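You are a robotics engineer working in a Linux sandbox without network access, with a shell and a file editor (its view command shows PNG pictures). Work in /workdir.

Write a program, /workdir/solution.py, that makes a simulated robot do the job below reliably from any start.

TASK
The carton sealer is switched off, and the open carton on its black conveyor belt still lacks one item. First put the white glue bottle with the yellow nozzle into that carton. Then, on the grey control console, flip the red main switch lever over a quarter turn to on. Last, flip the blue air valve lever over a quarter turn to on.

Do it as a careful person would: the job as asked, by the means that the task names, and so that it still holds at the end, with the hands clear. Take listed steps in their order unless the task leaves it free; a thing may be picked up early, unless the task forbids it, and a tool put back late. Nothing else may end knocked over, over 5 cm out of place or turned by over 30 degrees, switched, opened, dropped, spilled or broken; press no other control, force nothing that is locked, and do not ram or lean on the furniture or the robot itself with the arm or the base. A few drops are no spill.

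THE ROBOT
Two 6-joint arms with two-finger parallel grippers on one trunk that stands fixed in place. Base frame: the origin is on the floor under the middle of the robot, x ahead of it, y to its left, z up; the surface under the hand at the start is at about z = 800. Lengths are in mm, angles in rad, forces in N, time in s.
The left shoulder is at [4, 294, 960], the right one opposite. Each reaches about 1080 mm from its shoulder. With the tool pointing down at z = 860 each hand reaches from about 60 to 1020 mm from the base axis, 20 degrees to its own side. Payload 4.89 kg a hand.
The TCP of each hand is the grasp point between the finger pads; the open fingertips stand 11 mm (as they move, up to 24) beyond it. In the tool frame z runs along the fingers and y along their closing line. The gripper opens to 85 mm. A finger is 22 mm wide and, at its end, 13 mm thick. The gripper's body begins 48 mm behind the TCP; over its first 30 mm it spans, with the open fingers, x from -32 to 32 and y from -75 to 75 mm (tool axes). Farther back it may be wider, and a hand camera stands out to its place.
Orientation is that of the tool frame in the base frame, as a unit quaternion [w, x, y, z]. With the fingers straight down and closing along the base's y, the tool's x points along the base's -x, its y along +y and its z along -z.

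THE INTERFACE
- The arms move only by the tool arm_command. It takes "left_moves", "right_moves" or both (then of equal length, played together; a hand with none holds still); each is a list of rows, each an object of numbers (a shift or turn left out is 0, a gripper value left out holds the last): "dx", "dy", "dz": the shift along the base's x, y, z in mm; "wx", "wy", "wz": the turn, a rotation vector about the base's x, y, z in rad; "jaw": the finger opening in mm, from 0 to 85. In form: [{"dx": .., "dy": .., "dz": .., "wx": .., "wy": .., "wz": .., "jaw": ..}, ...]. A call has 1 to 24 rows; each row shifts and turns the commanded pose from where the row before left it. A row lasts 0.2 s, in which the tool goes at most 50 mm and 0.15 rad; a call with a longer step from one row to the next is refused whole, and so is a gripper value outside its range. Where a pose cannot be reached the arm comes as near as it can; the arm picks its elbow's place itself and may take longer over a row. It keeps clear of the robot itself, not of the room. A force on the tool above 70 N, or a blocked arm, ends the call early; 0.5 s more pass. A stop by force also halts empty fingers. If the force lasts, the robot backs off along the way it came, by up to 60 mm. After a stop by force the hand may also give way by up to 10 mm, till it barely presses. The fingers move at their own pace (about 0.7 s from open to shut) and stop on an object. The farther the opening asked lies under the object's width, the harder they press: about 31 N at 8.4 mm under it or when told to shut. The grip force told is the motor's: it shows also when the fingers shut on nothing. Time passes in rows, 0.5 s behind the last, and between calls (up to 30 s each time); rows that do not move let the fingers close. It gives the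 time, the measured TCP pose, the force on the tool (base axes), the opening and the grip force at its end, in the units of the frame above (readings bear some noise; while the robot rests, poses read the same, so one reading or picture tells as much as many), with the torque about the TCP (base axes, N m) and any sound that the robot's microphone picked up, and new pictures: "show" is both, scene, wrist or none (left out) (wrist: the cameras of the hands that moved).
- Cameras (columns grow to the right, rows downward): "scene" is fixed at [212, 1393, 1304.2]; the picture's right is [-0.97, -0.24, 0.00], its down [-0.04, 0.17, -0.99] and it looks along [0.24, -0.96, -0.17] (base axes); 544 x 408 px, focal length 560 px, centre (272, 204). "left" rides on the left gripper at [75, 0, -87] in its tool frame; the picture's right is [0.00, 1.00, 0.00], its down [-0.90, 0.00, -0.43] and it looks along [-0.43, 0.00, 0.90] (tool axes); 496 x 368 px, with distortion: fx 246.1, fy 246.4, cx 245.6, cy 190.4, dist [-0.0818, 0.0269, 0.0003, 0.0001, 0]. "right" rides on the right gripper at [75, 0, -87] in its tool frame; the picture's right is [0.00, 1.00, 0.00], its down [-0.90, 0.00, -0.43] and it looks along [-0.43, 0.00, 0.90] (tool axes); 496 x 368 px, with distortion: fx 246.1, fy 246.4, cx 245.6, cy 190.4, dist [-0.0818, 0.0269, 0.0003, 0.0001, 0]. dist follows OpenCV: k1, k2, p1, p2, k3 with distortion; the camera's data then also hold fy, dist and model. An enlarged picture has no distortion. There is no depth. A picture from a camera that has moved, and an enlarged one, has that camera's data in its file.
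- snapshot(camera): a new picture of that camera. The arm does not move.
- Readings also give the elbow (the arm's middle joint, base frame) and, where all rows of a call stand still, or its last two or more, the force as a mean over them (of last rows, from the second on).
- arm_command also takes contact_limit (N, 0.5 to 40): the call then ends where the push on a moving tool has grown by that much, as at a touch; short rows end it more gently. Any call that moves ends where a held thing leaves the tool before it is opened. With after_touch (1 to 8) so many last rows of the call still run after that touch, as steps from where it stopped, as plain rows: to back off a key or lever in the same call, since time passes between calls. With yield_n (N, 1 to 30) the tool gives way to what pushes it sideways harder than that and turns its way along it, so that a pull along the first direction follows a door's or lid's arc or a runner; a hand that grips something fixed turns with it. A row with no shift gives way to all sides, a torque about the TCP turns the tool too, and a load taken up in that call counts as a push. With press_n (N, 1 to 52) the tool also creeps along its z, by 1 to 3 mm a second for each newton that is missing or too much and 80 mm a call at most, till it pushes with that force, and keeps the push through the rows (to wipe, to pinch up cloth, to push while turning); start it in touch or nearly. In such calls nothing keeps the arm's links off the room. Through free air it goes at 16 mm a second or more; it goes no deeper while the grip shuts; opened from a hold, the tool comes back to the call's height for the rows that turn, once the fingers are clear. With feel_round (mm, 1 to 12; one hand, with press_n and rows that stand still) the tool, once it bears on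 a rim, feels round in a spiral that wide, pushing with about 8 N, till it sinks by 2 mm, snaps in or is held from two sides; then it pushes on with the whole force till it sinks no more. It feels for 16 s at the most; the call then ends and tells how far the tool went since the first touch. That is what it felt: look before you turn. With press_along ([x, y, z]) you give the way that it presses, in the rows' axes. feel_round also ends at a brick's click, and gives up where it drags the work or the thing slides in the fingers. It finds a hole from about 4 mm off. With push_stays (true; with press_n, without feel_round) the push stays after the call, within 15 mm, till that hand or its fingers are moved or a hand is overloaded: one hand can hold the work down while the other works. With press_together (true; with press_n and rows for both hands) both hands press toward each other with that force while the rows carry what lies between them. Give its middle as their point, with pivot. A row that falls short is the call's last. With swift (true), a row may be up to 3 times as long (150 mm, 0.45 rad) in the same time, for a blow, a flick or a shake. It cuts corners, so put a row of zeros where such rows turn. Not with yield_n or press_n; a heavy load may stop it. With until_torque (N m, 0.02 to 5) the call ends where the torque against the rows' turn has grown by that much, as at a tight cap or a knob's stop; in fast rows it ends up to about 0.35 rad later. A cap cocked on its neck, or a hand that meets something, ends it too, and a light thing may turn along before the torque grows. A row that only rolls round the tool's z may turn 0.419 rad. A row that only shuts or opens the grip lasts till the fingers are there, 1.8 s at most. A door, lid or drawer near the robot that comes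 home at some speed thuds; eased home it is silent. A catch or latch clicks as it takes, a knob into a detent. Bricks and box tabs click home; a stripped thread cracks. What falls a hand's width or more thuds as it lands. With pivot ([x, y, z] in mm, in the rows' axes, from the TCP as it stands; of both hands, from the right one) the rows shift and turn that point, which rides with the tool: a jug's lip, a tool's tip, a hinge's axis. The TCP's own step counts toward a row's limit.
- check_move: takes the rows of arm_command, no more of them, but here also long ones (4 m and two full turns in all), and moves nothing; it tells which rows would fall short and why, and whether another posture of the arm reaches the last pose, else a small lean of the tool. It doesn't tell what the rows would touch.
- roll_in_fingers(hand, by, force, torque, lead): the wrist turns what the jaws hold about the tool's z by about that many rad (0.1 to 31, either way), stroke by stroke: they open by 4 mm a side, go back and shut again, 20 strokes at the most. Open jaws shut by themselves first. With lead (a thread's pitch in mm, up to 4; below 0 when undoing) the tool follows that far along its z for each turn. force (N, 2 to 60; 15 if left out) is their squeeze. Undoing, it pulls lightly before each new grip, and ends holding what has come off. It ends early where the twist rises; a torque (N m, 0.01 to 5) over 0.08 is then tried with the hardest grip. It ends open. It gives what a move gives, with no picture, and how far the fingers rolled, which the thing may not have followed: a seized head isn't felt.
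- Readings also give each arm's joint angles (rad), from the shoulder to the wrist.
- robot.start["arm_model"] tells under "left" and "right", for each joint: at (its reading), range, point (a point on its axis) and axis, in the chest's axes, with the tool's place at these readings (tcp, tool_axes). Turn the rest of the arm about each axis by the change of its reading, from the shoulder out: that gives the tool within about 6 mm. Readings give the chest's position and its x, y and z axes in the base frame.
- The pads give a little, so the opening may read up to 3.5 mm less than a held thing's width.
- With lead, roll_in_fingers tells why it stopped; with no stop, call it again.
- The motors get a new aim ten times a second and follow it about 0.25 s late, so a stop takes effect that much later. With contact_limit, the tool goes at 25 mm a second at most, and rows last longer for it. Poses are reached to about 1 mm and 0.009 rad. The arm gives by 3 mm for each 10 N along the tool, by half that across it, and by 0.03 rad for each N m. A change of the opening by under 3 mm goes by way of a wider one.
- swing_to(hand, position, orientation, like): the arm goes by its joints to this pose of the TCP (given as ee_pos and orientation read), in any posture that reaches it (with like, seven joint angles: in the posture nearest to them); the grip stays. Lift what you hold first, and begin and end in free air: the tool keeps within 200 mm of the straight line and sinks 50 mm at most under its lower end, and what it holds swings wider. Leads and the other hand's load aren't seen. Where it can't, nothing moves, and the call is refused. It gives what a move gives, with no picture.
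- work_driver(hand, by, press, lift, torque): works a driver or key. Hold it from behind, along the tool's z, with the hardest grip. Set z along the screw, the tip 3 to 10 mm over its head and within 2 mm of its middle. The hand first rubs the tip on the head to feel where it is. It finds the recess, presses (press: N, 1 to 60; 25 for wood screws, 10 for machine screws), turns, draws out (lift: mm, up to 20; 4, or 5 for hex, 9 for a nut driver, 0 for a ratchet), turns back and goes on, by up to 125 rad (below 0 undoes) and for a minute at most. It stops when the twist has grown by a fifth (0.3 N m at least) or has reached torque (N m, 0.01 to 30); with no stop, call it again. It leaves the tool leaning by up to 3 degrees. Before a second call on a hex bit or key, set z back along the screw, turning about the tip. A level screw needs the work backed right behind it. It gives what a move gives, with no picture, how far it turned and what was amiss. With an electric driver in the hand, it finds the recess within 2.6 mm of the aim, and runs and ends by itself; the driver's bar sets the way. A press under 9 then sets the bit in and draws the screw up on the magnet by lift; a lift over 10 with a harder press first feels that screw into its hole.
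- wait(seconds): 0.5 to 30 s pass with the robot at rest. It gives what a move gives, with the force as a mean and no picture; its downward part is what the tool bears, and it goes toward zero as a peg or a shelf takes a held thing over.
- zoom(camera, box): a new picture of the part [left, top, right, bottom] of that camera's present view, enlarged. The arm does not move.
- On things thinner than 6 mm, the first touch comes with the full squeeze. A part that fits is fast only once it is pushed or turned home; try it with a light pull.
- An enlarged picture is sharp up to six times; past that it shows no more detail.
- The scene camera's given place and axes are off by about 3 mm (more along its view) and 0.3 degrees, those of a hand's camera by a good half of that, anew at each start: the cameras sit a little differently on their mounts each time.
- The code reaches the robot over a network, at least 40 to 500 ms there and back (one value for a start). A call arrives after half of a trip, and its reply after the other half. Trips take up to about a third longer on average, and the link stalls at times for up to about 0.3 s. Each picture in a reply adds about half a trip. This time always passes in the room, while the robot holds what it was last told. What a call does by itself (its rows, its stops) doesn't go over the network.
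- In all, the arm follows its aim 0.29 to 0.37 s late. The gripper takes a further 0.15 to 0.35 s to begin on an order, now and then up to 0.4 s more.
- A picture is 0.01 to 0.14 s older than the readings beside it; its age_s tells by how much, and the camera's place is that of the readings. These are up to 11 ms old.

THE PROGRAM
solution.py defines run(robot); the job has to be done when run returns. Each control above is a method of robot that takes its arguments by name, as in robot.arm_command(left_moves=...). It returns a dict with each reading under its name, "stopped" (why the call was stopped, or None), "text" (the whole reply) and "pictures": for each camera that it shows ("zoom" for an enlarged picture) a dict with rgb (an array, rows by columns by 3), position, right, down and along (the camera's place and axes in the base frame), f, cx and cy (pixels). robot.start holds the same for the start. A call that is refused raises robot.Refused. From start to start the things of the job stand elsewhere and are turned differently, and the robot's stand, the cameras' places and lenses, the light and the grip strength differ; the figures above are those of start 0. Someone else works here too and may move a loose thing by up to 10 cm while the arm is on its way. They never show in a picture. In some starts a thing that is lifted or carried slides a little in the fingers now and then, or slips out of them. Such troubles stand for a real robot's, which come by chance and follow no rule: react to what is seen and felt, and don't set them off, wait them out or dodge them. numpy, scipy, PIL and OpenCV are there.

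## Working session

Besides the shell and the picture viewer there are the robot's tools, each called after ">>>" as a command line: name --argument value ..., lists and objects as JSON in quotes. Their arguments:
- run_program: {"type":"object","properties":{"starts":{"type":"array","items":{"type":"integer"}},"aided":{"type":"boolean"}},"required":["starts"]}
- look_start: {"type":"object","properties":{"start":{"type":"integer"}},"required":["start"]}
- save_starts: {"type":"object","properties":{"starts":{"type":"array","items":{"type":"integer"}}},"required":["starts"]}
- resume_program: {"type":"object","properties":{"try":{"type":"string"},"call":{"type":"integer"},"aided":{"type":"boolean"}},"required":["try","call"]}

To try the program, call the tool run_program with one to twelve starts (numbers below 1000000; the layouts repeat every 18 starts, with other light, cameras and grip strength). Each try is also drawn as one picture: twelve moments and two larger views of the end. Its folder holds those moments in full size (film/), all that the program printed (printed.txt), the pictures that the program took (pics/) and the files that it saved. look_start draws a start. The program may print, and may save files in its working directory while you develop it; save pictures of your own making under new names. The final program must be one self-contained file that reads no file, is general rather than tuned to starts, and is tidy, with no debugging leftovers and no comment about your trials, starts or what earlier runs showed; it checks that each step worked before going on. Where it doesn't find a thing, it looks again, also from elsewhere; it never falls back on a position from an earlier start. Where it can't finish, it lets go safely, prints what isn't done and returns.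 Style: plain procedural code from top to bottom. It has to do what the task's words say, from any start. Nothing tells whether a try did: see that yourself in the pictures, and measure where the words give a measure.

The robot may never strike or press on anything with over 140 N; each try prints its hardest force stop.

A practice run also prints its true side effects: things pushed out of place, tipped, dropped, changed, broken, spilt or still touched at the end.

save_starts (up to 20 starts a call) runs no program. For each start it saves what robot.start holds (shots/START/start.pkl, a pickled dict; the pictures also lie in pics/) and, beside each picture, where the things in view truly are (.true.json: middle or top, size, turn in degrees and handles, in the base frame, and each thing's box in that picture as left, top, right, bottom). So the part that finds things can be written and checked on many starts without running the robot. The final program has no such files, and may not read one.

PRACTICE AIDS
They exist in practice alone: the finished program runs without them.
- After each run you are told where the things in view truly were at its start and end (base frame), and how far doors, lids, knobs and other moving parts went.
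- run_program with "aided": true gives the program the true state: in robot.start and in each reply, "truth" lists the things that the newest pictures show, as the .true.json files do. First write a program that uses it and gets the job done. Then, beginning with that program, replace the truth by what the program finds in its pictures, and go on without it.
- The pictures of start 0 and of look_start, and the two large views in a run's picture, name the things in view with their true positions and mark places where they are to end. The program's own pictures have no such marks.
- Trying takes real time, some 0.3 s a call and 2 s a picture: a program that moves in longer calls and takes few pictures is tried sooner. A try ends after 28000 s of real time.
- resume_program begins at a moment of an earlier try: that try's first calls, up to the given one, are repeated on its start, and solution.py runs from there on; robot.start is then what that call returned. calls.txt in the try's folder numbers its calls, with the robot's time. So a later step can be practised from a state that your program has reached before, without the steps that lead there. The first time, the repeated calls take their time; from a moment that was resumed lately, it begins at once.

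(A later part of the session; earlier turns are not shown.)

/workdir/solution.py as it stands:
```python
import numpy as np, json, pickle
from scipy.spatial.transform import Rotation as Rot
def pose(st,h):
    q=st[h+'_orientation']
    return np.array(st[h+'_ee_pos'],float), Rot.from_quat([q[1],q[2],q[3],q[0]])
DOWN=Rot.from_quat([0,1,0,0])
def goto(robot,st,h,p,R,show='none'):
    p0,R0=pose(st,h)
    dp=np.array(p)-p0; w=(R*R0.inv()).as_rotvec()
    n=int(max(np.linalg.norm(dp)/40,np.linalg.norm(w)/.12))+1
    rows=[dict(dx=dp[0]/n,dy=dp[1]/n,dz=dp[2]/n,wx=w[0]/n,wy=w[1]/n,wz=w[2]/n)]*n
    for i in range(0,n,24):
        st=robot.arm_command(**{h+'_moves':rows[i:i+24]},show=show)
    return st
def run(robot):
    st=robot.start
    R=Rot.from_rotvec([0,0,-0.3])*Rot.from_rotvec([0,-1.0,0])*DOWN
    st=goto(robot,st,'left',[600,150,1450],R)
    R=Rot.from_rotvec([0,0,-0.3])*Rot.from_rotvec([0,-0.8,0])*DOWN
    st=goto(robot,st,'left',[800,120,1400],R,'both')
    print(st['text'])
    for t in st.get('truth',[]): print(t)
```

View /workdir/runs/002_start0/film.png

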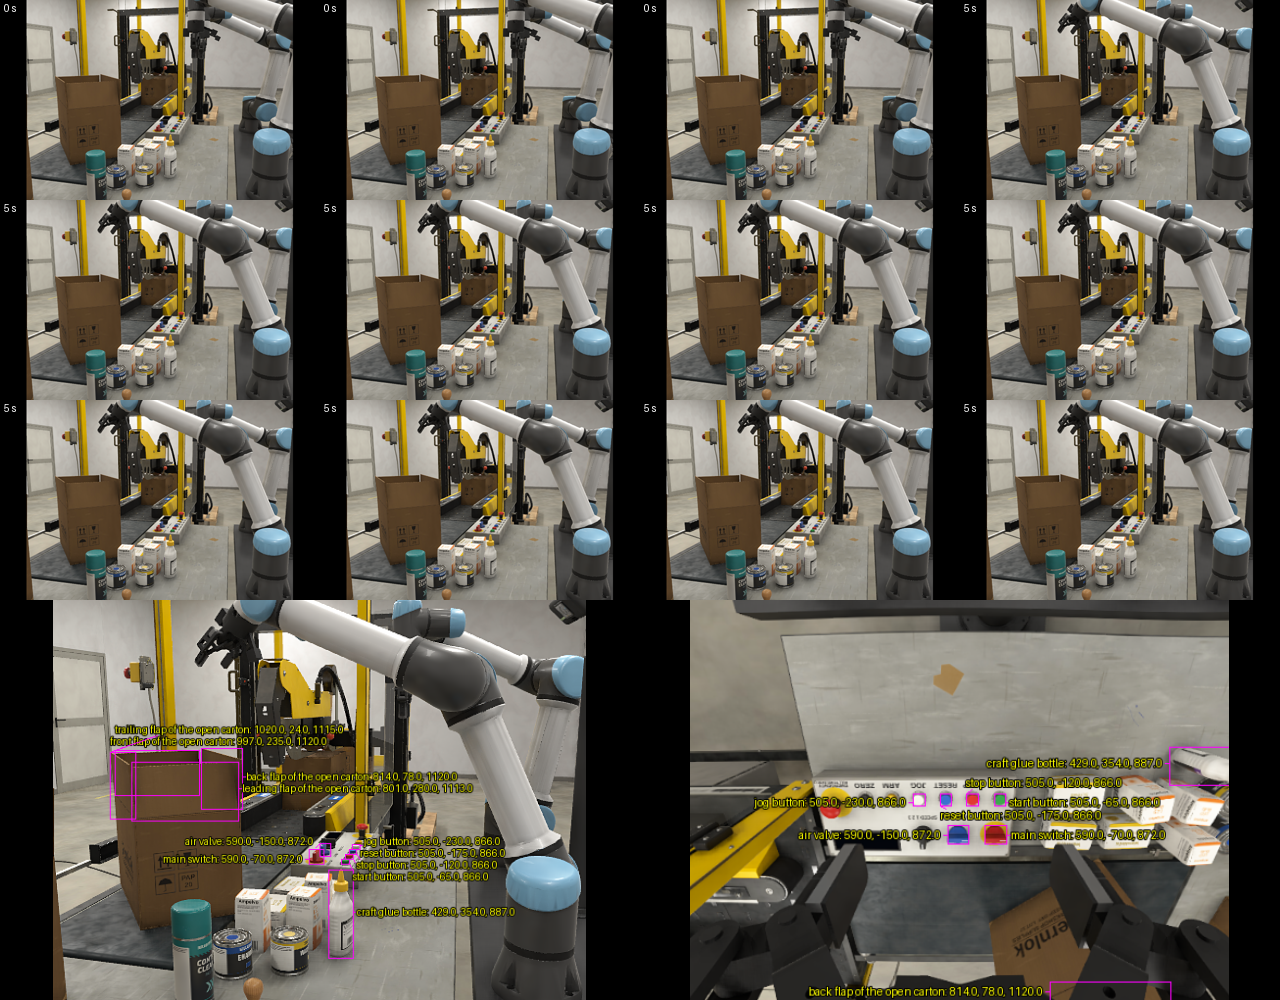

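View /workdir/runs/002_start0/pics/002_left.png

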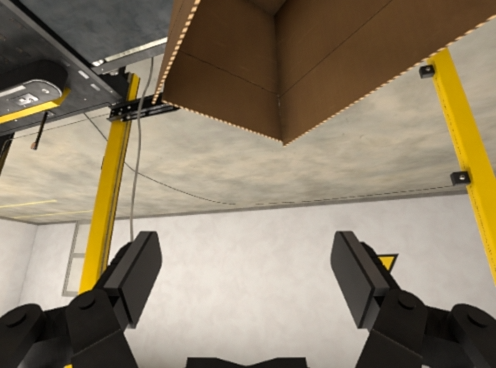

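```bash
cd /workdir; cat > ik.py <<'E'
import numpy as np
from scipy.spatial.transform import Rotation as Rot
SIDE={'left':1.0,'right':-1.0}
LO=np.array([-2.967,-1.658,0.035,-1.152,-2.967,-3.054]); HI=np.array([2.967,1.955,2.862,4.765,2.967,3.054])
def rot(axis,a): return Rot.from_rotvec(np.array(axis,float)*a).as_matrix()
def fk(h,q):
    s=SIDE[h]; M=np.diag([1,s,1.])
    R1=rot([0,0,-1],q[0]); n=R1[:,1]; B=np.array([60,420,960.])
    R2=R1@rot([0,1,0],q[1]); E=B+425*R2[:,2]
    R3=R2@rot([0,1,0],q[2]); W1=E+392*R3[:,2]-7*n
    R4=R3@rot([0,-1,0],q[3]); W2=W1-127*n; W3=W2+100*R4[:,0]
    R6=R4@rot([1,0,0],q[4])@rot([0,1,0],q[5])@np.array([[-1,0,0],[0,0,-1],[0,-1,0.]])
    p=W3+242*R6[:,2]
    return M@p, M@R6@M, dict(B=M@B,n=M@n,E=M@E,W1=M@W1,W2=M@W2,W3=M@W3)
def ik(h,p,R,flip=False):
    s=SIDE[h]; M=np.diag([1,s,1.]); p=M@np.asarray(p,float); R=M@R@M
    z=R[:,2]; w=p-242*z-np.array([60,420,960.])
    r=np.hypot(w[0],w[1])
    if r<135: return None
    phi=np.arctan2(w[1],w[0])+np.arcsin(134/r)
    u=np.array([np.cos(phi),np.sin(phi),0]); n=np.array([-u[1],u[0],0])
    q5=np.arccos(np.clip(-z@n,-1,1))
    a=np.cross(z,n); 
    if np.linalg.norm(a)<1e-6: return None
    a/=np.linalg.norm(a)
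    if flip: a=-a; q5=-q5
    c=w-100*a; cu,cz=c@u,c[2]
    k=(cu*cu+cz*cz-425**2-392**2)/(2*425*392)
    if abs(k)>1: return None
    q3=np.arccos(k); q2=np.arctan2(cu,cz)-np.arctan2(392*np.sin(q3),425+392*k)
    q4=q2+q3-np.arctan2(-a[2],a@u); q4=(q4+1.3)%(2*np.pi)-1.3
    y=np.cross(z,-a)
    q6=np.arctan2(-(R[:,0]@y),R[:,0]@-a)
    return np.array([-phi,q2,q3,q4,q5,q6])
if __name__=='__main__':
    rng=np.random.default_rng(0)
    for h in SIDE:
        for i in range(5):
            q=np.array([rng.uniform(-1,1),rng.uniform(0,1),rng.uniform(.2,1.5),rng.uniform(-1,4),rng.uniform(-2.9,2.9),rng.uniform(-3,3)])
            p,R,_=fk(h,q); print(np.round(ik(h,p,R,q[4]<0)-q,4))
    print(fk('left',[0.19, 0.431, 0.735, 1.965, 1.491, -0.077])[:2], Rot.from_quat([0.138, 0.91, -0.059,0.386]).as_matrix())
    print(fk('right',[0.396, -0.208, 1.41, 1.204, 1.573, 0.396])[:2])
E
python3 ik.py
```

```text
[ 0.  0. -0. -0.  0.  0.]
[-0. -0. -0. -0.  0.  0.]
[ 0.  0. -0. -0. -0. -0.]
[-0. -0.  0.  0.  0. -0.]
[ 0.  0. -0.  0.  0.  0.]
[ 0.  0. -0.  0.  0. -0.]
[ 0.  0. -0. -0.  0. -0.]
[ 0. -0.  0.  0.  0. -0.]
[ 0.  0. -0.  0.  0.  0.]
[-0. -0.  0.  0. -0.  0.]
(array([ 797.50201485,  122.06438081, 1403.94146662]), array([[-6.64046916e-01,  2.96315092e-01,  6.86468542e-01],
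       [ 2.05793741e-01,  9.55090193e-01, -2.13193949e-01],
       [-7.18811957e-01, -2.99854676e-04, -6.95204488e-01]])) [[-6.63792577e-01  2.96820495e-01  6.86496182e-01]
 [ 2.05689956e-01  9.54932920e-01 -2.13997105e-01]
 [-7.19076530e-01 -8.44319997e-04 -6.94930379e-01]]
(array([ 357.59929032, -150.91595275, 1275.3538072 ]), array([[-9.99996368e-01,  3.90392653e-06,  2.69524124e-03],
       [ 5.03413373e-07,  9.99999204e-01, -1.26167255e-03],
       [-2.69524402e-03, -1.26166661e-03, -9.99995572e-01]]))
```

```bash
cd /workdir; cat > lib_dev.py <<'E'
import json, pickle
def pose(st,h):
    q=st[h+'_orientation']
    return np.array(st[h+'_ee_pos'],float), Rot.from_quat([q[1],q[2],q[3],q[0]]).as_matrix()
def joints(st,h):
    return np.array(st[h+'_joint angles'])[[0,1,3,4,5,6]]
DOWN=np.diag([-1.,1,-1])
def aim(az,tilt,roll): return rot([0,0,1],az)@rot([0,-1,0],tilt)@DOWN@rot([0,0,1],roll)
def follow(robot,st,h,poses,show='none',**kw):
    p0,R0=pose(st,h); rows=[]
    for p,R in poses:
        dp=np.array(p)-p0; w=Rot.from_matrix(R@R0.T).as_rotvec()
        n=int(max(np.linalg.norm(dp)/45,np.linalg.norm(w)/.14))+1
        rows+=[dict(dx=dp[0]/n,dy=dp[1]/n,dz=dp[2]/n,wx=w[0]/n,wy=w[1]/n,wz=w[2]/n)]*n
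        p0,R0=np.array(p,float),R
    rows+=[{}]*2
    for i in range(0,len(rows),24):
        st=robot.arm_command(**{h+'_moves':rows[i:i+24]},show=show if i+24>=len(rows) else 'none',**kw)
        if st['stopped']: print('STOP',st['stopped']); break
    return st
def goj(robot,st,h,q,show='none'):
    q0=joints(st,h); n=int(np.abs(q-q0).max()/.1)+1
    return follow(robot,st,h,[fk(h,q0+(q-q0)*(i+1)/n)[:2] for i in range(n)],show)
E
cat > body.py <<'E'
def run(robot):
    st=robot.start
    for p,R in [([820,170,1380],aim(-.2,.75,2.7)),([860,130,1310],aim(-.2,.7,2.7))]:
        q=ik('left',p,R); print(q)
        st=goj(robot,st,'left',q,'both')
        print(st['text'])
    robot.zoom(camera='scene',box=[40,0,240,150])
    st=follow(robot,st,'right',[([560,-110,1000],aim(0,0,0))],'both')
    st=follow(robot,st,'right',[([540,-110,950],aim(0,-.2,0))],'both')
    robot.zoom(camera='right',box=[120,100,370,290])
    robot.zoom(camera='scene',box=[230,170,350,290])
E
mk(){ (sed '/^if __name__/,$d' ik.py; cat lib_dev.py body.py) > solution.py; }; mk; declare -f mk > mk.sh; echo mk >> mk.sh
python3 -c "
from solution import *
for p,R in [([820,170,1380],aim(-.2,.75,2.7)),([860,130,1310],aim(-.2,.7,2.7))]: print(ik('left',p,R))"
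```

```text
[ 0.1361605   0.4516279   0.73589774  1.9365087   1.52729669 -2.74674014]
[ 0.18727477  0.58007841  0.69245097  1.97248949  1.56259864 -2.70973301]
```

>>> run_program --starts '[0]' --aided true

```text
start 0: the program ran to its end; ended at 15 s after 8 calls; force stops 0; side effects: none; picture: runs/003_start0/film.png
truly, at the start (base frame, mm): craft glue bottle middle [429.0, 354.0, 887.0], turned 78.0 degrees; main switch middle [590.0, -70.0, 872.0], turned to 0.0 degrees (shut 0.0, open 90.0); air valve middle [590.0, -150.0, 872.0], turned to 0.0 degrees (shut 0.0, open 90.0); reset button middle [505.0, -175.0, 866.0], slid to -0.0 (shut 0.0, open 5.0); stop button middle [505.0, -120.0, 866.0], slid to -0.0 (shut 0.0, open 5.0); jog button middle [505.0, -230.0, 866.0], slid to -0.0 (shut 0.0, open 5.0); start button middle [505.0, -65.0, 866.0], slid to -0.0 (shut 0.0, open 5.0)
truly, at the end (base frame, mm): craft glue bottle middle [429.0, 354.0, 887.0], turned 78.0 degrees; open carton top [906.0, 157.0, 814.0], turned 130.0 degrees; main switch middle [590.0, -70.0, 872.0], turned to 0.0 degrees (shut 0.0, open 90.0); air valve middle [590.0, -150.0, 872.0], turned to 0.0 degrees (shut 0.0, open 90.0); stop button middle [505.0, -120.0, 866.0], slid to -0.0 (shut 0.0, open 5.0); start button middle [505.0, -65.0, 866.0], slid to -0.0 (shut 0.0, open 5.0); reset button middle [505.0, -175.0, 866.0], slid to -0.0 (shut 0.0, open 5.0); speed dial middle [590.0, -225.0, 872.0], turned to 45.0 degrees (shut 0.0, open 90.0); jog button middle [505.0, -230.0, 866.0], slid to -0.0 (shut 0.0, open 5.0); arm button middle [505.0, -285.0, 866.0], slid to -0.0 (shut 0.0, open 5.0); back flap of the open carton middle [814.0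, 78.0, 1120.0], turned to -3.0 degrees (shut 90.0, open 0.0); counter zero button middle [505.0, -340.0, 866.0], slid to -0.0 (shut 0.0, open 5.0); box of wood screws middle [510.0, 107.0, 826.0], turned -87.0 degrees; leading flap of the open carton middle [801.0, 280.0, 1113.0], turned to 17.0 degrees (shut 90.0, open 0.0); front flap of the open carton middle [997.0, 235.0, 1120.0], turned to -2.0 degrees (shut 90.0, open 0.0); box of wood screws middle [605.0, 107.0, 826.0], turned -94.0 degrees
truly, parts that move: main switch turns from 0 (shut) to 90 (open) degrees: 0 at the start, 0 to 0 on the way, 0 at the end; air valve turns from 0 (shut) to 90 (open) degrees: 0 at the start, 0 to 0 on the way, 0 at the end; reset button slides from 0 (shut) to 5 (open) mm: -0 at the start, -0 to -0 on the way, -0 at the end; stop button slides from 0 (shut) to 5 (open) mm: -0 at the start, -0 to -0 on the way, -0 at the end; jog button slides from 0 (shut) to 5 (open) mm: -0 at the start, -0 to -0 on the way, -0 at the end; start button slides from 0 (shut) to 5 (open) mm: -0 at the start, -0 to -0 on the way, -0 at the end; back flap of the open carton turns from 90 (shut) to 0 (open) degrees: -3 at the start, -3 to -3 on the way, -3 at the end; leading flap of the open carton turns from 90 (shut) to 0 (open) degrees: 17 at the start, 17 to 17 on the way, 17 at the end
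[ 0.1361605   0.4516279   0.73589774  1.9365087   1.52729669 -2.74674014]
time: 8.3
left_ee_pos: [819.6, 170.6, 1381.1]
left_orientation: [0.116, 0.923, 0.113, 0.348]
left_wrist_force: [-0.9, 0.5, 0.3]
left_mean force: [0.03, -0.08, 0.3]
left_wrist_torque: [-0.01, -0.04, 0.0]
left_width: 85.4
left_finger_force: 0.1
left_joint angles: [0.136, 0.45, 0.0, 0.735, 1.936, 1.527, -2.744]
left_elbow: [242.7, 387.2, 1341.4]
right_ee_pos: [357.9, -150.6, 1275.3]
right_orientation: [0.001, 0.0, 1.0, 0.0]
right_wrist_force: [0.2, -0.2, -0.1]
right_mean force: [0.03, 0.0, 0.09]
right_wrist_torque: [-0.01, -0.02, -0.05]
right_width: 85.4
right_finger_force: 0.1
right_joint angles: [0.394, -0.208, 0.0, 1.41, 1.204, 1.571, 0.394]
right_elbow: [-22.2, -446.1, 1376.7]
left joints allow a turn about the tool's z of: [0.175, -5.76]
chest position: [-0.2, -0.1, 960.2]
chest axes: [[1.0, 0.0, 0.0], [0.0, 1.0, 0.0], [0.0, 0.0, 1.0]]
[ 0.18727477  0.58007841  0.69245097  1.97248949  1.56259864 -2.70973301]
time: 10.4
left_ee_pos: [862.6, 130.2, 1308.2]
left_orientation: [0.11, 0.932, 0.111, 0.326]
left_wrist_force: [0.7, 0.1, -0.2]
left_mean force: [0.32, -0.37, -0.13]
left_wrist_torque: [0.01, 0.0, 0.0]
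left_width: 85.4
left_finger_force: 0.1
left_joint angles: [0.185, 0.585, 0.0, 0.689, 1.977, 1.557, -2.716]
left_elbow: [286.2, 372.9, 1315.2]
right_ee_pos: [357.9, -150.7, 1275.3]
right_orientation: [0.001, 0.0, 1.0, 0.0]
right_wrist_force: [0.5, -0.3, 0.0]
right_mean force: [-0.29, -0.05, -0.08]
right_wrist_torque: [0.0, 0.0, -0.01]
right_width: 85.4
right_finger_force: 0.1
right_joint angles: [0.394, -0.208, 0.0, 1.41, 1.204, 1.571, 0.394]
right_elbow: [-22.2, -446.1, 1376.7]
left joints allow a turn about the tool's z of: [0.349, -5.76]
chest position: [-0.2, -0.1, 960.2]
chest axes: [[1.0, 0.0, 0.0], [0.0, 1.0, 0.0], [0.0, 0.0, 1.0]]
```

```bash
cd /workdir; cat > mont.py <<'E'
import sys,cv2,numpy as np
def mont(files,out,cols=3,w=520):
    ims=[]
    for f in files:
        im=cv2.imread(f) if isinstance(f,str) else f
        im=cv2.resize(im,(w,int(w*im.shape[0]/im.shape[1])),interpolation=cv2.INTER_AREA if im.shape[1]>w else cv2.INTER_CUBIC)
        if isinstance(f,str): cv2.putText(im,f.replace('runs/','').replace('pics/','')[-34:-4],(4,14),0,.45,(0,255,255),1)
        ims.append(im)
    H=max(i.shape[0] for i in ims)
    ims=[np.vstack([i,np.zeros((H-i.shape[0],w,3),np.uint8)]) for i in ims]
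    while len(ims)%cols: ims.append(np.zeros((H,w,3),np.uint8))
    cv2.imwrite(out,np.vstack([np.hstack(ims[i:i+cols]) for i in range(0,len(ims),cols)]))
if __name__=='__main__': mont(sys.argv[4:],sys.argv[1],int(sys.argv[2]),int(sys.argv[3]))
E
cd runs/003_start0/pics; ls *.png; cat *zoom*.json; cd /workdir; python3 mont.py view/a.png 3 560 runs/003_start0/pics/00[1-9]_{left,right,*zoom*}.png
```

```text
000_left.png
000_right.png
000_scene.png
003_left.png
003_scene.png
004_left.png
004_scene.png
005_zoom.png
006_right.png
006_scene.png
007_right.png
007_scene.png
008_zoom.png
009_zoom.png
{"position": [212.0, 1393.0, 1304.2], "right": [-0.9698, -0.2439, 0.0], "down": [-0.0418, 0.1663, -0.9852], "along": [0.2403, -0.9554, -0.1714], "f": 1524.5, "cx": 631.0, "cy": 554.9, "age_s": 0.065}{"position": [484.7, -109.1, 1051.8], "right": [-0.0013, 1.0, -0.0068], "down": [0.9706, 0.0029, 0.2408], "along": [0.2408, -0.0063, -0.9706], "f": 463.6, "cx": 249.2, "cy": 175.3, "age_s": 0.072}{"position": [212.0, 1393.0, 1304.2], "right": [-0.9698, -0.2439, 0.0], "down": [-0.0418, 0.1663, -0.9852], "along": [0.2403, -0.9554, -0.1714], "f": 1905.7, "cx": 210.8, "cy": 115.6, "age_s": 0.094}
```

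View /workdir/view/a.png

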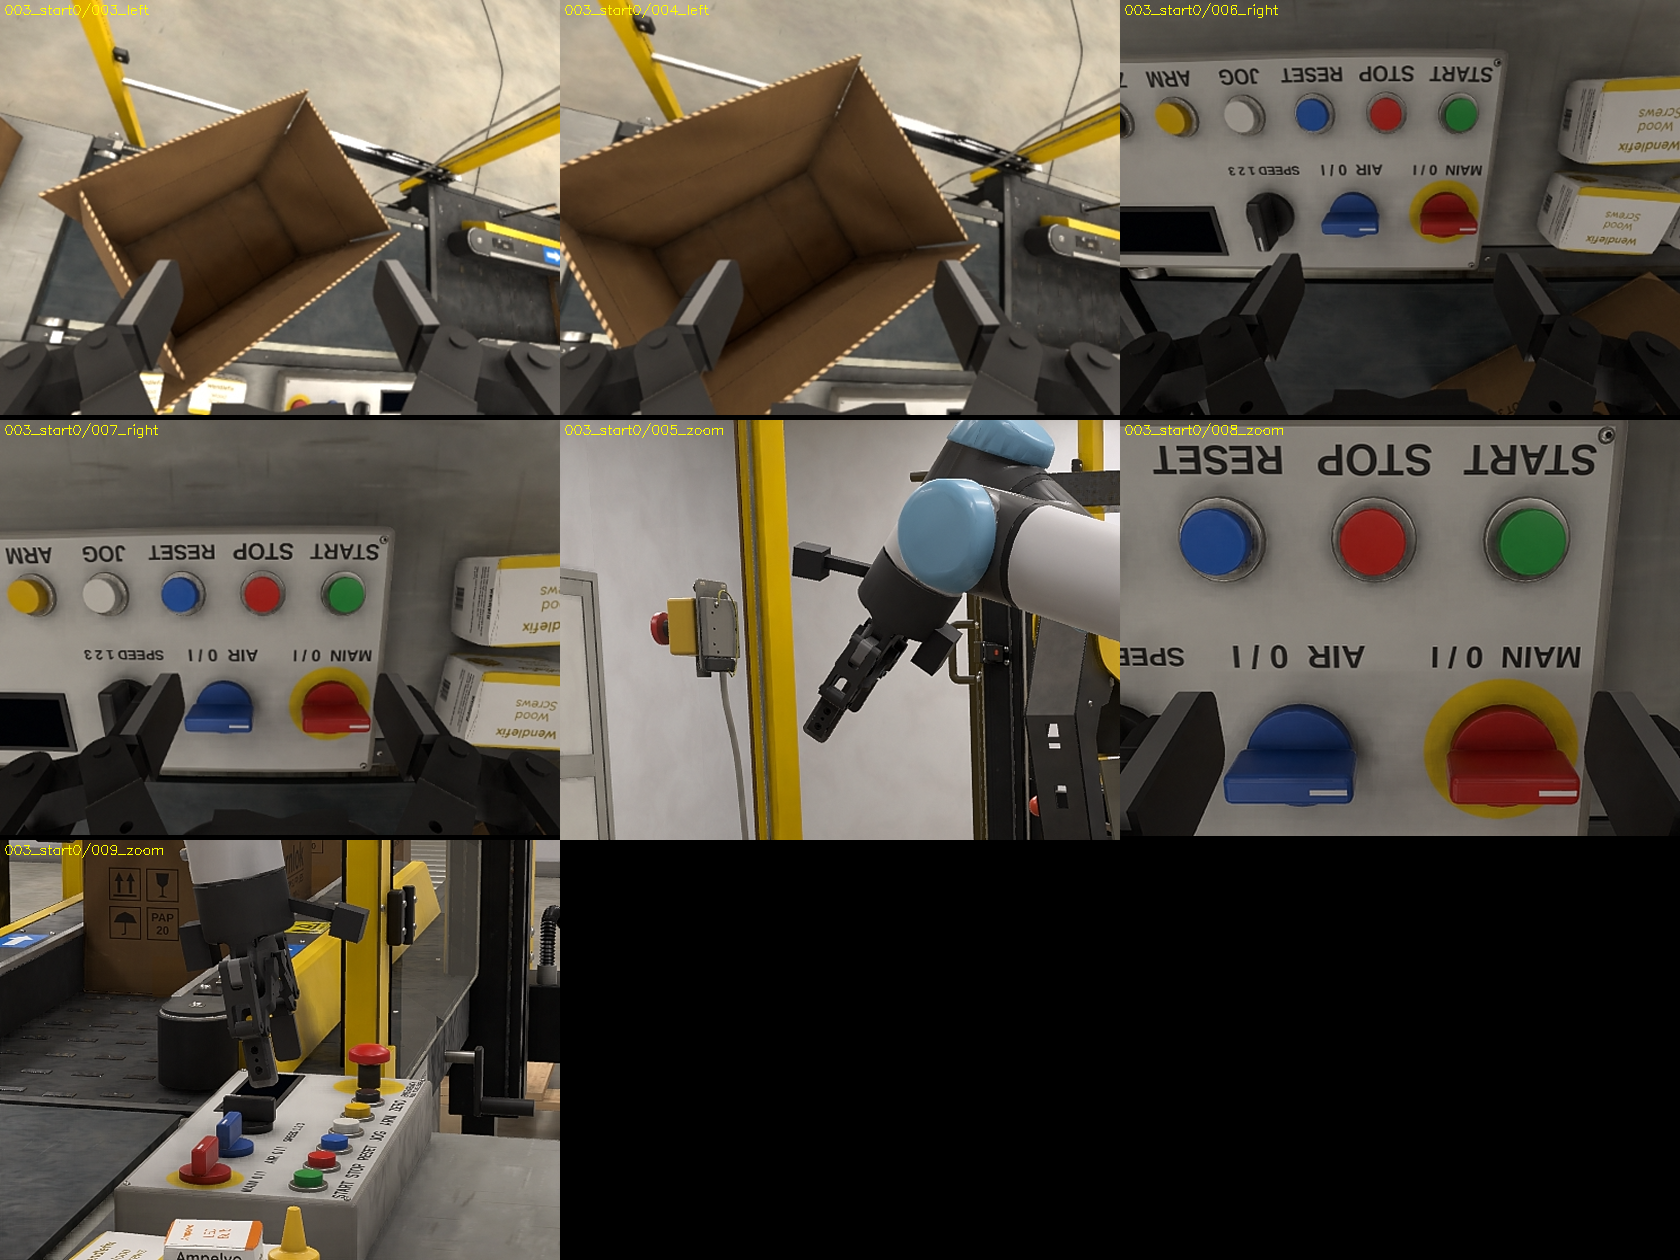

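```bash
cd /workdir; cat > body.py <<'E'
def run(robot):
    st=robot.start
    cam=st['pictures']['scene']
    st=follow(robot,st,'left',[([450,400,1200],aim(0.25,0,0))],'none')
    out=[]
    def shot(st):
        p,R=pose(st,'left'); c=p-R[:,2]*120+0
        d=c-cam['position']; u=cam['cx']+cam['f']*(d@cam['right'])/(d@cam['along']); v=cam['cy']+cam['f']*(d@cam['down'])/(d@cam['along'])
        z=robot.zoom(camera='scene',box=[int(u-110),max(0,int(v-110)),int(u+110),int(v+110)])
        out.append((p,R,joints(st,'left'),z['pictures']['zoom']))
    shot(st)
    st=follow(robot,st,'left',[([450,400,1200],aim(0.25,0,1.57))],'none')
    shot(st)
    st=robot.arm_command(left_moves=[dict(jaw=28)],show='wrist')
    shot(st)
    robot.zoom(camera='scene',box=[260,270,330,370])
    pickle.dump(out,open('out.pkl','wb'))
E
bash mk.sh
```

```text
(no output)
```

>>> run_program --starts '[0]' --aided true

```text
start 0: the program ran to its end; ended at 8 s after 7 calls; force stops 0; side effects: none; picture: runs/004_start0/film.png
truly, at the start (base frame, mm): craft glue bottle middle [429.0, 354.0, 887.0], turned 78.0 degrees; main switch middle [590.0, -70.0, 872.0], turned to 0.0 degrees (shut 0.0, open 90.0); air valve middle [590.0, -150.0, 872.0], turned to 0.0 degrees (shut 0.0, open 90.0); reset button middle [505.0, -175.0, 866.0], slid to -0.0 (shut 0.0, open 5.0); stop button middle [505.0, -120.0, 866.0], slid to -0.0 (shut 0.0, open 5.0); jog button middle [505.0, -230.0, 866.0], slid to -0.0 (shut 0.0, open 5.0); start button middle [505.0, -65.0, 866.0], slid to -0.0 (shut 0.0, open 5.0)
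truly, at the end (base frame, mm): craft glue bottle middle [429.0, 354.0, 887.0], turned 78.0 degrees; main switch middle [590.0, -70.0, 872.0], turned to 0.0 degrees (shut 0.0, open 90.0); air valve middle [590.0, -150.0, 872.0], turned to 0.0 degrees (shut 0.0, open 90.0); light bulb box middle [510.0, 337.0, 859.0], turned -96.0 degrees; lid middle [630.0, 607.0, 953.0], turned -90.0 degrees; small wax polish tin middle [510.0, 447.0, 836.0], turned -80.0 degrees; light bulb box middle [610.0, 377.0, 859.0], turned -86.0 degrees; leading flap of the open carton middle [801.0, 280.0, 1113.0], turned to 17.0 degrees (shut 90.0, open 0.0); light bulb box middle [505.0, 237.0, 859.0], turned -82.0 degrees; small enamel tin middle [610.0, 487.0, 836.0], turned -105.0 degrees; contact cleaner can middle [630.0, 607.0, 881.0], turned -90.0 degrees; box of wood screws middle [605.0, 247.0, 826.0], turned -88.0 degrees; reset button middle [505.0, -175.0, 866.0], slid to -0.0 (shut 0.0, open 5.0); stop button middle [505.0, -120.0, 866.0], slid to -0.0 (shut 0.0, open 5.0); jog button middle [505.0, -230.0, 866.0], slid to -0.0 (shut 0.0, open 5.0); start button middle [505.0, -65.0, 866.0], slid to -0.0 (shut 0.0, open 5.0)
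truly, parts that move: main switch turns from 0 (shut) to 90 (open) degrees: 0 at the start, 0 to 0 on the way, 0 at the end; air valve turns from 0 (shut) to 90 (open) degrees: 0 at the start, 0 to 0 on the way, 0 at the end; reset button slides from 0 (shut) to 5 (open) mm: -0 at the start, -0 to -0 on the way, -0 at the end; stop button slides from 0 (shut) to 5 (open) mm: -0 at the start, -0 to -0 on the way, -0 at the end; jog button slides from 0 (shut) to 5 (open) mm: -0 at the start, -0 to -0 on the way, -0 at the end; start button slides from 0 (shut) to 5 (open) mm: -0 at the start, -0 to -0 on the way, -0 at the end; leading flap of the open carton turns from 90 (shut) to 0 (open) degrees: 17 at the start, 17 to 17 on the way, 17 at the end
```

```bash
cd /workdir; ls runs/004_start0 runs/004_start0/pics | tr '\n' ' '; python3 - <<'E'
import pickle,numpy as np,cv2
from mont import mont
out=pickle.load(open('runs/004_start0/out.pkl','rb'))
def proj(c,P):
    d=P-c['position']; return (c['cx']+c['f']*(d@c['right'])/(d@c['along']),c['cy']+c['f']*(d@c['down'])/(d@c['along']))
ims=[]
for i,(p,R,q,c) in enumerate(out):
    im=cv2.resize(c['rgb'][...,::-1].copy(),None,fx=2,fy=2)
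    ax=0 if i==0 else 1
    for a in range(-150,151,50):
        for z in range(-300,1,50):
            u,v=proj(c,p+R[:,ax]*a+R[:,2]*z); cv2.circle(im,(int(2*u),int(2*v)),3,(0,0,255),-1)
            if z==0 or a==0: cv2.putText(im,f'{a},{z}',(int(2*u)+3,int(2*v)),0,.45,(0,255,0),1)
    ims.append(im)
ims.append(cv2.imread('runs/004_start0/pics/007_zoom.png'))
mont(ims,'view/a.png',2,640)
E
```

```text
runs/004_start0: calls.txt film film.png out.pkl pics printed.txt solution.py  runs/004_start0/pics: 000_left.json 000_left.png 000_right.json 000_right.png 000_scene.json 000_scene.png 002_zoom.json 002_zoom.png 005_zoom.json 005_zoom.png 006_left.json 006_left.png 007_zoom.json 007_zoom.png 008_zoom.json 008_zoom.png 
```

View /workdir/view/a.png

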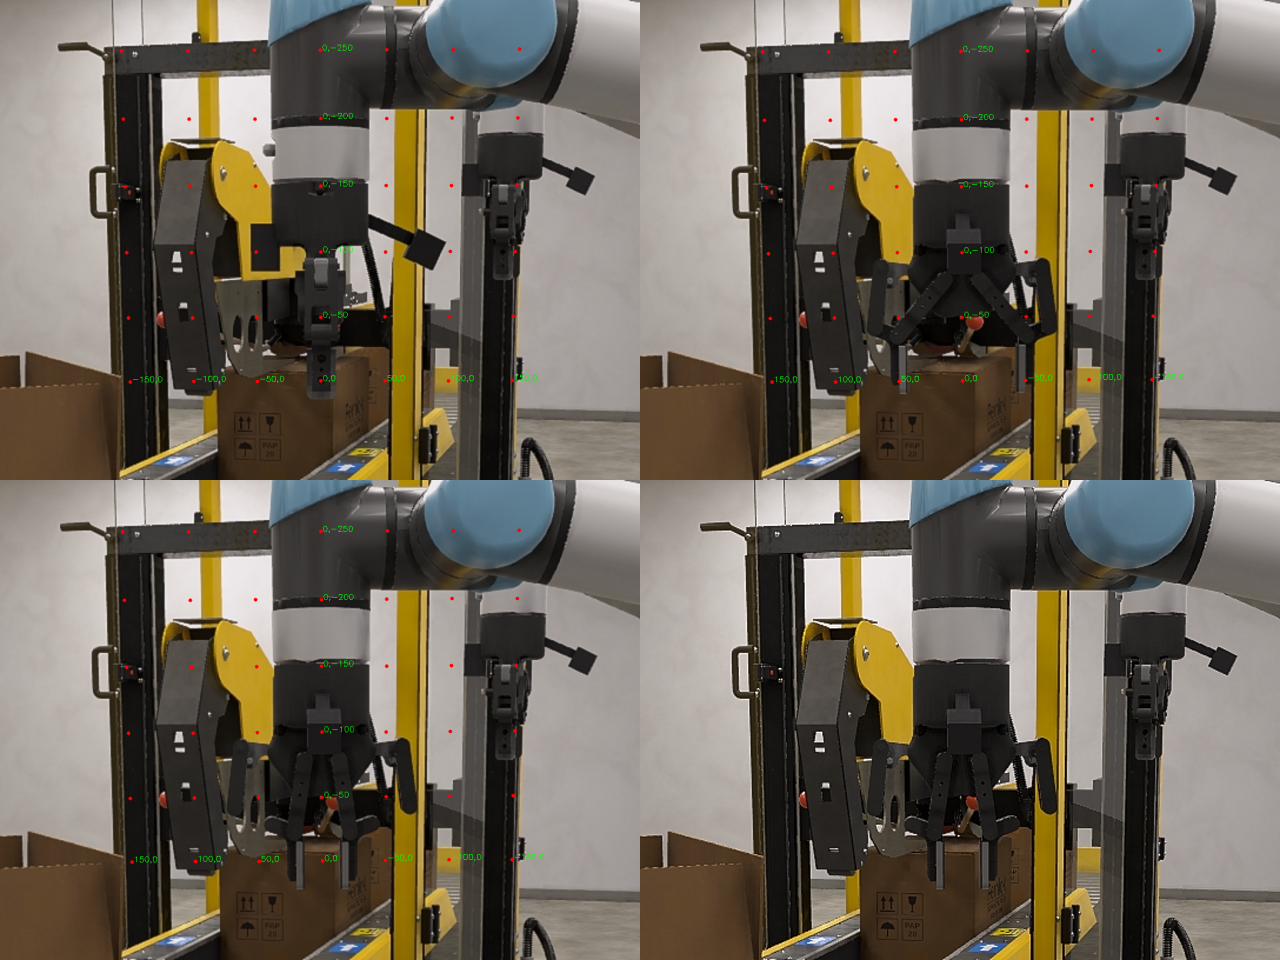

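```bash
cd /workdir; cat > body.py <<'E'
def run(robot):
    st=robot.start
    out=[]
    def keep(st,tag):
        out.append(dict(tag=tag,pics=st['pictures'],truth=st.get('truth')))
    keep(st,'start')
    b=[t for t in st['truth'] if 'glue' in t['name']][0]; c=np.array(b['centre'])
    st=follow(robot,st,'left',[([c[0]-20,c[1],1200],aim(0,0,0))],'wrist'); keep(st,'b1')
    st=follow(robot,st,'left',[([c[0],c[1],1060],aim(0,0,0))],'wrist'); keep(st,'b2')
    st=follow(robot,st,'left',[([450,200,1350],aim(0,0,0))])
    st=goj(robot,st,'left',ik('left',[620,130,1500],aim(-.2,.3,0)),'wrist'); keep(st,'c1')
    st=goj(robot,st,'left',ik('left',[760,130,1470],aim(-.2,.75,2.7)),'wrist'); keep(st,'c2')
    pickle.dump(out,open('out.pkl','wb'))
E
bash mk.sh; python3 -c "
from solution import *
print(ik('left',[620,130,1500],aim(-.2,.3,0)),ik('left',[760,130,1470],aim(-.2,.75,2.7)))"
```

```text
None [ 0.21922337  0.49622018  0.39888407  1.64501209  1.58389929 -2.68593367]
```

View /workdir/runs/004_start0/pics/008_zoom.png

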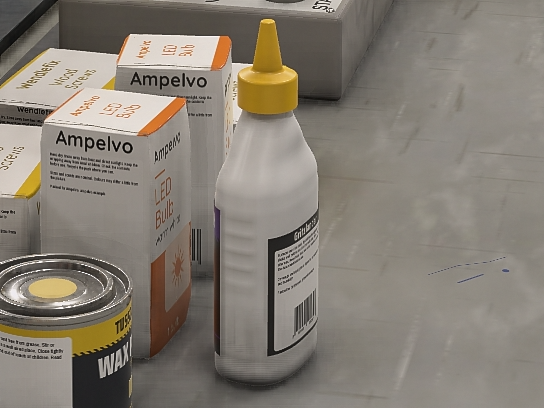

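```bash
cd /workdir; sed -i 's/\[620,130,1500\],aim(-.2,.3,0)/[560,130,1440],aim(-.2,.25,0)/' body.py; bash mk.sh; python3 -c "
from solution import *
print(ik('left',[560,130,1440],aim(-.2,.25,0)))"
```

```text
[0.30250946 0.34343414 0.39581996 0.98799533 1.59611588 0.09934395]
```

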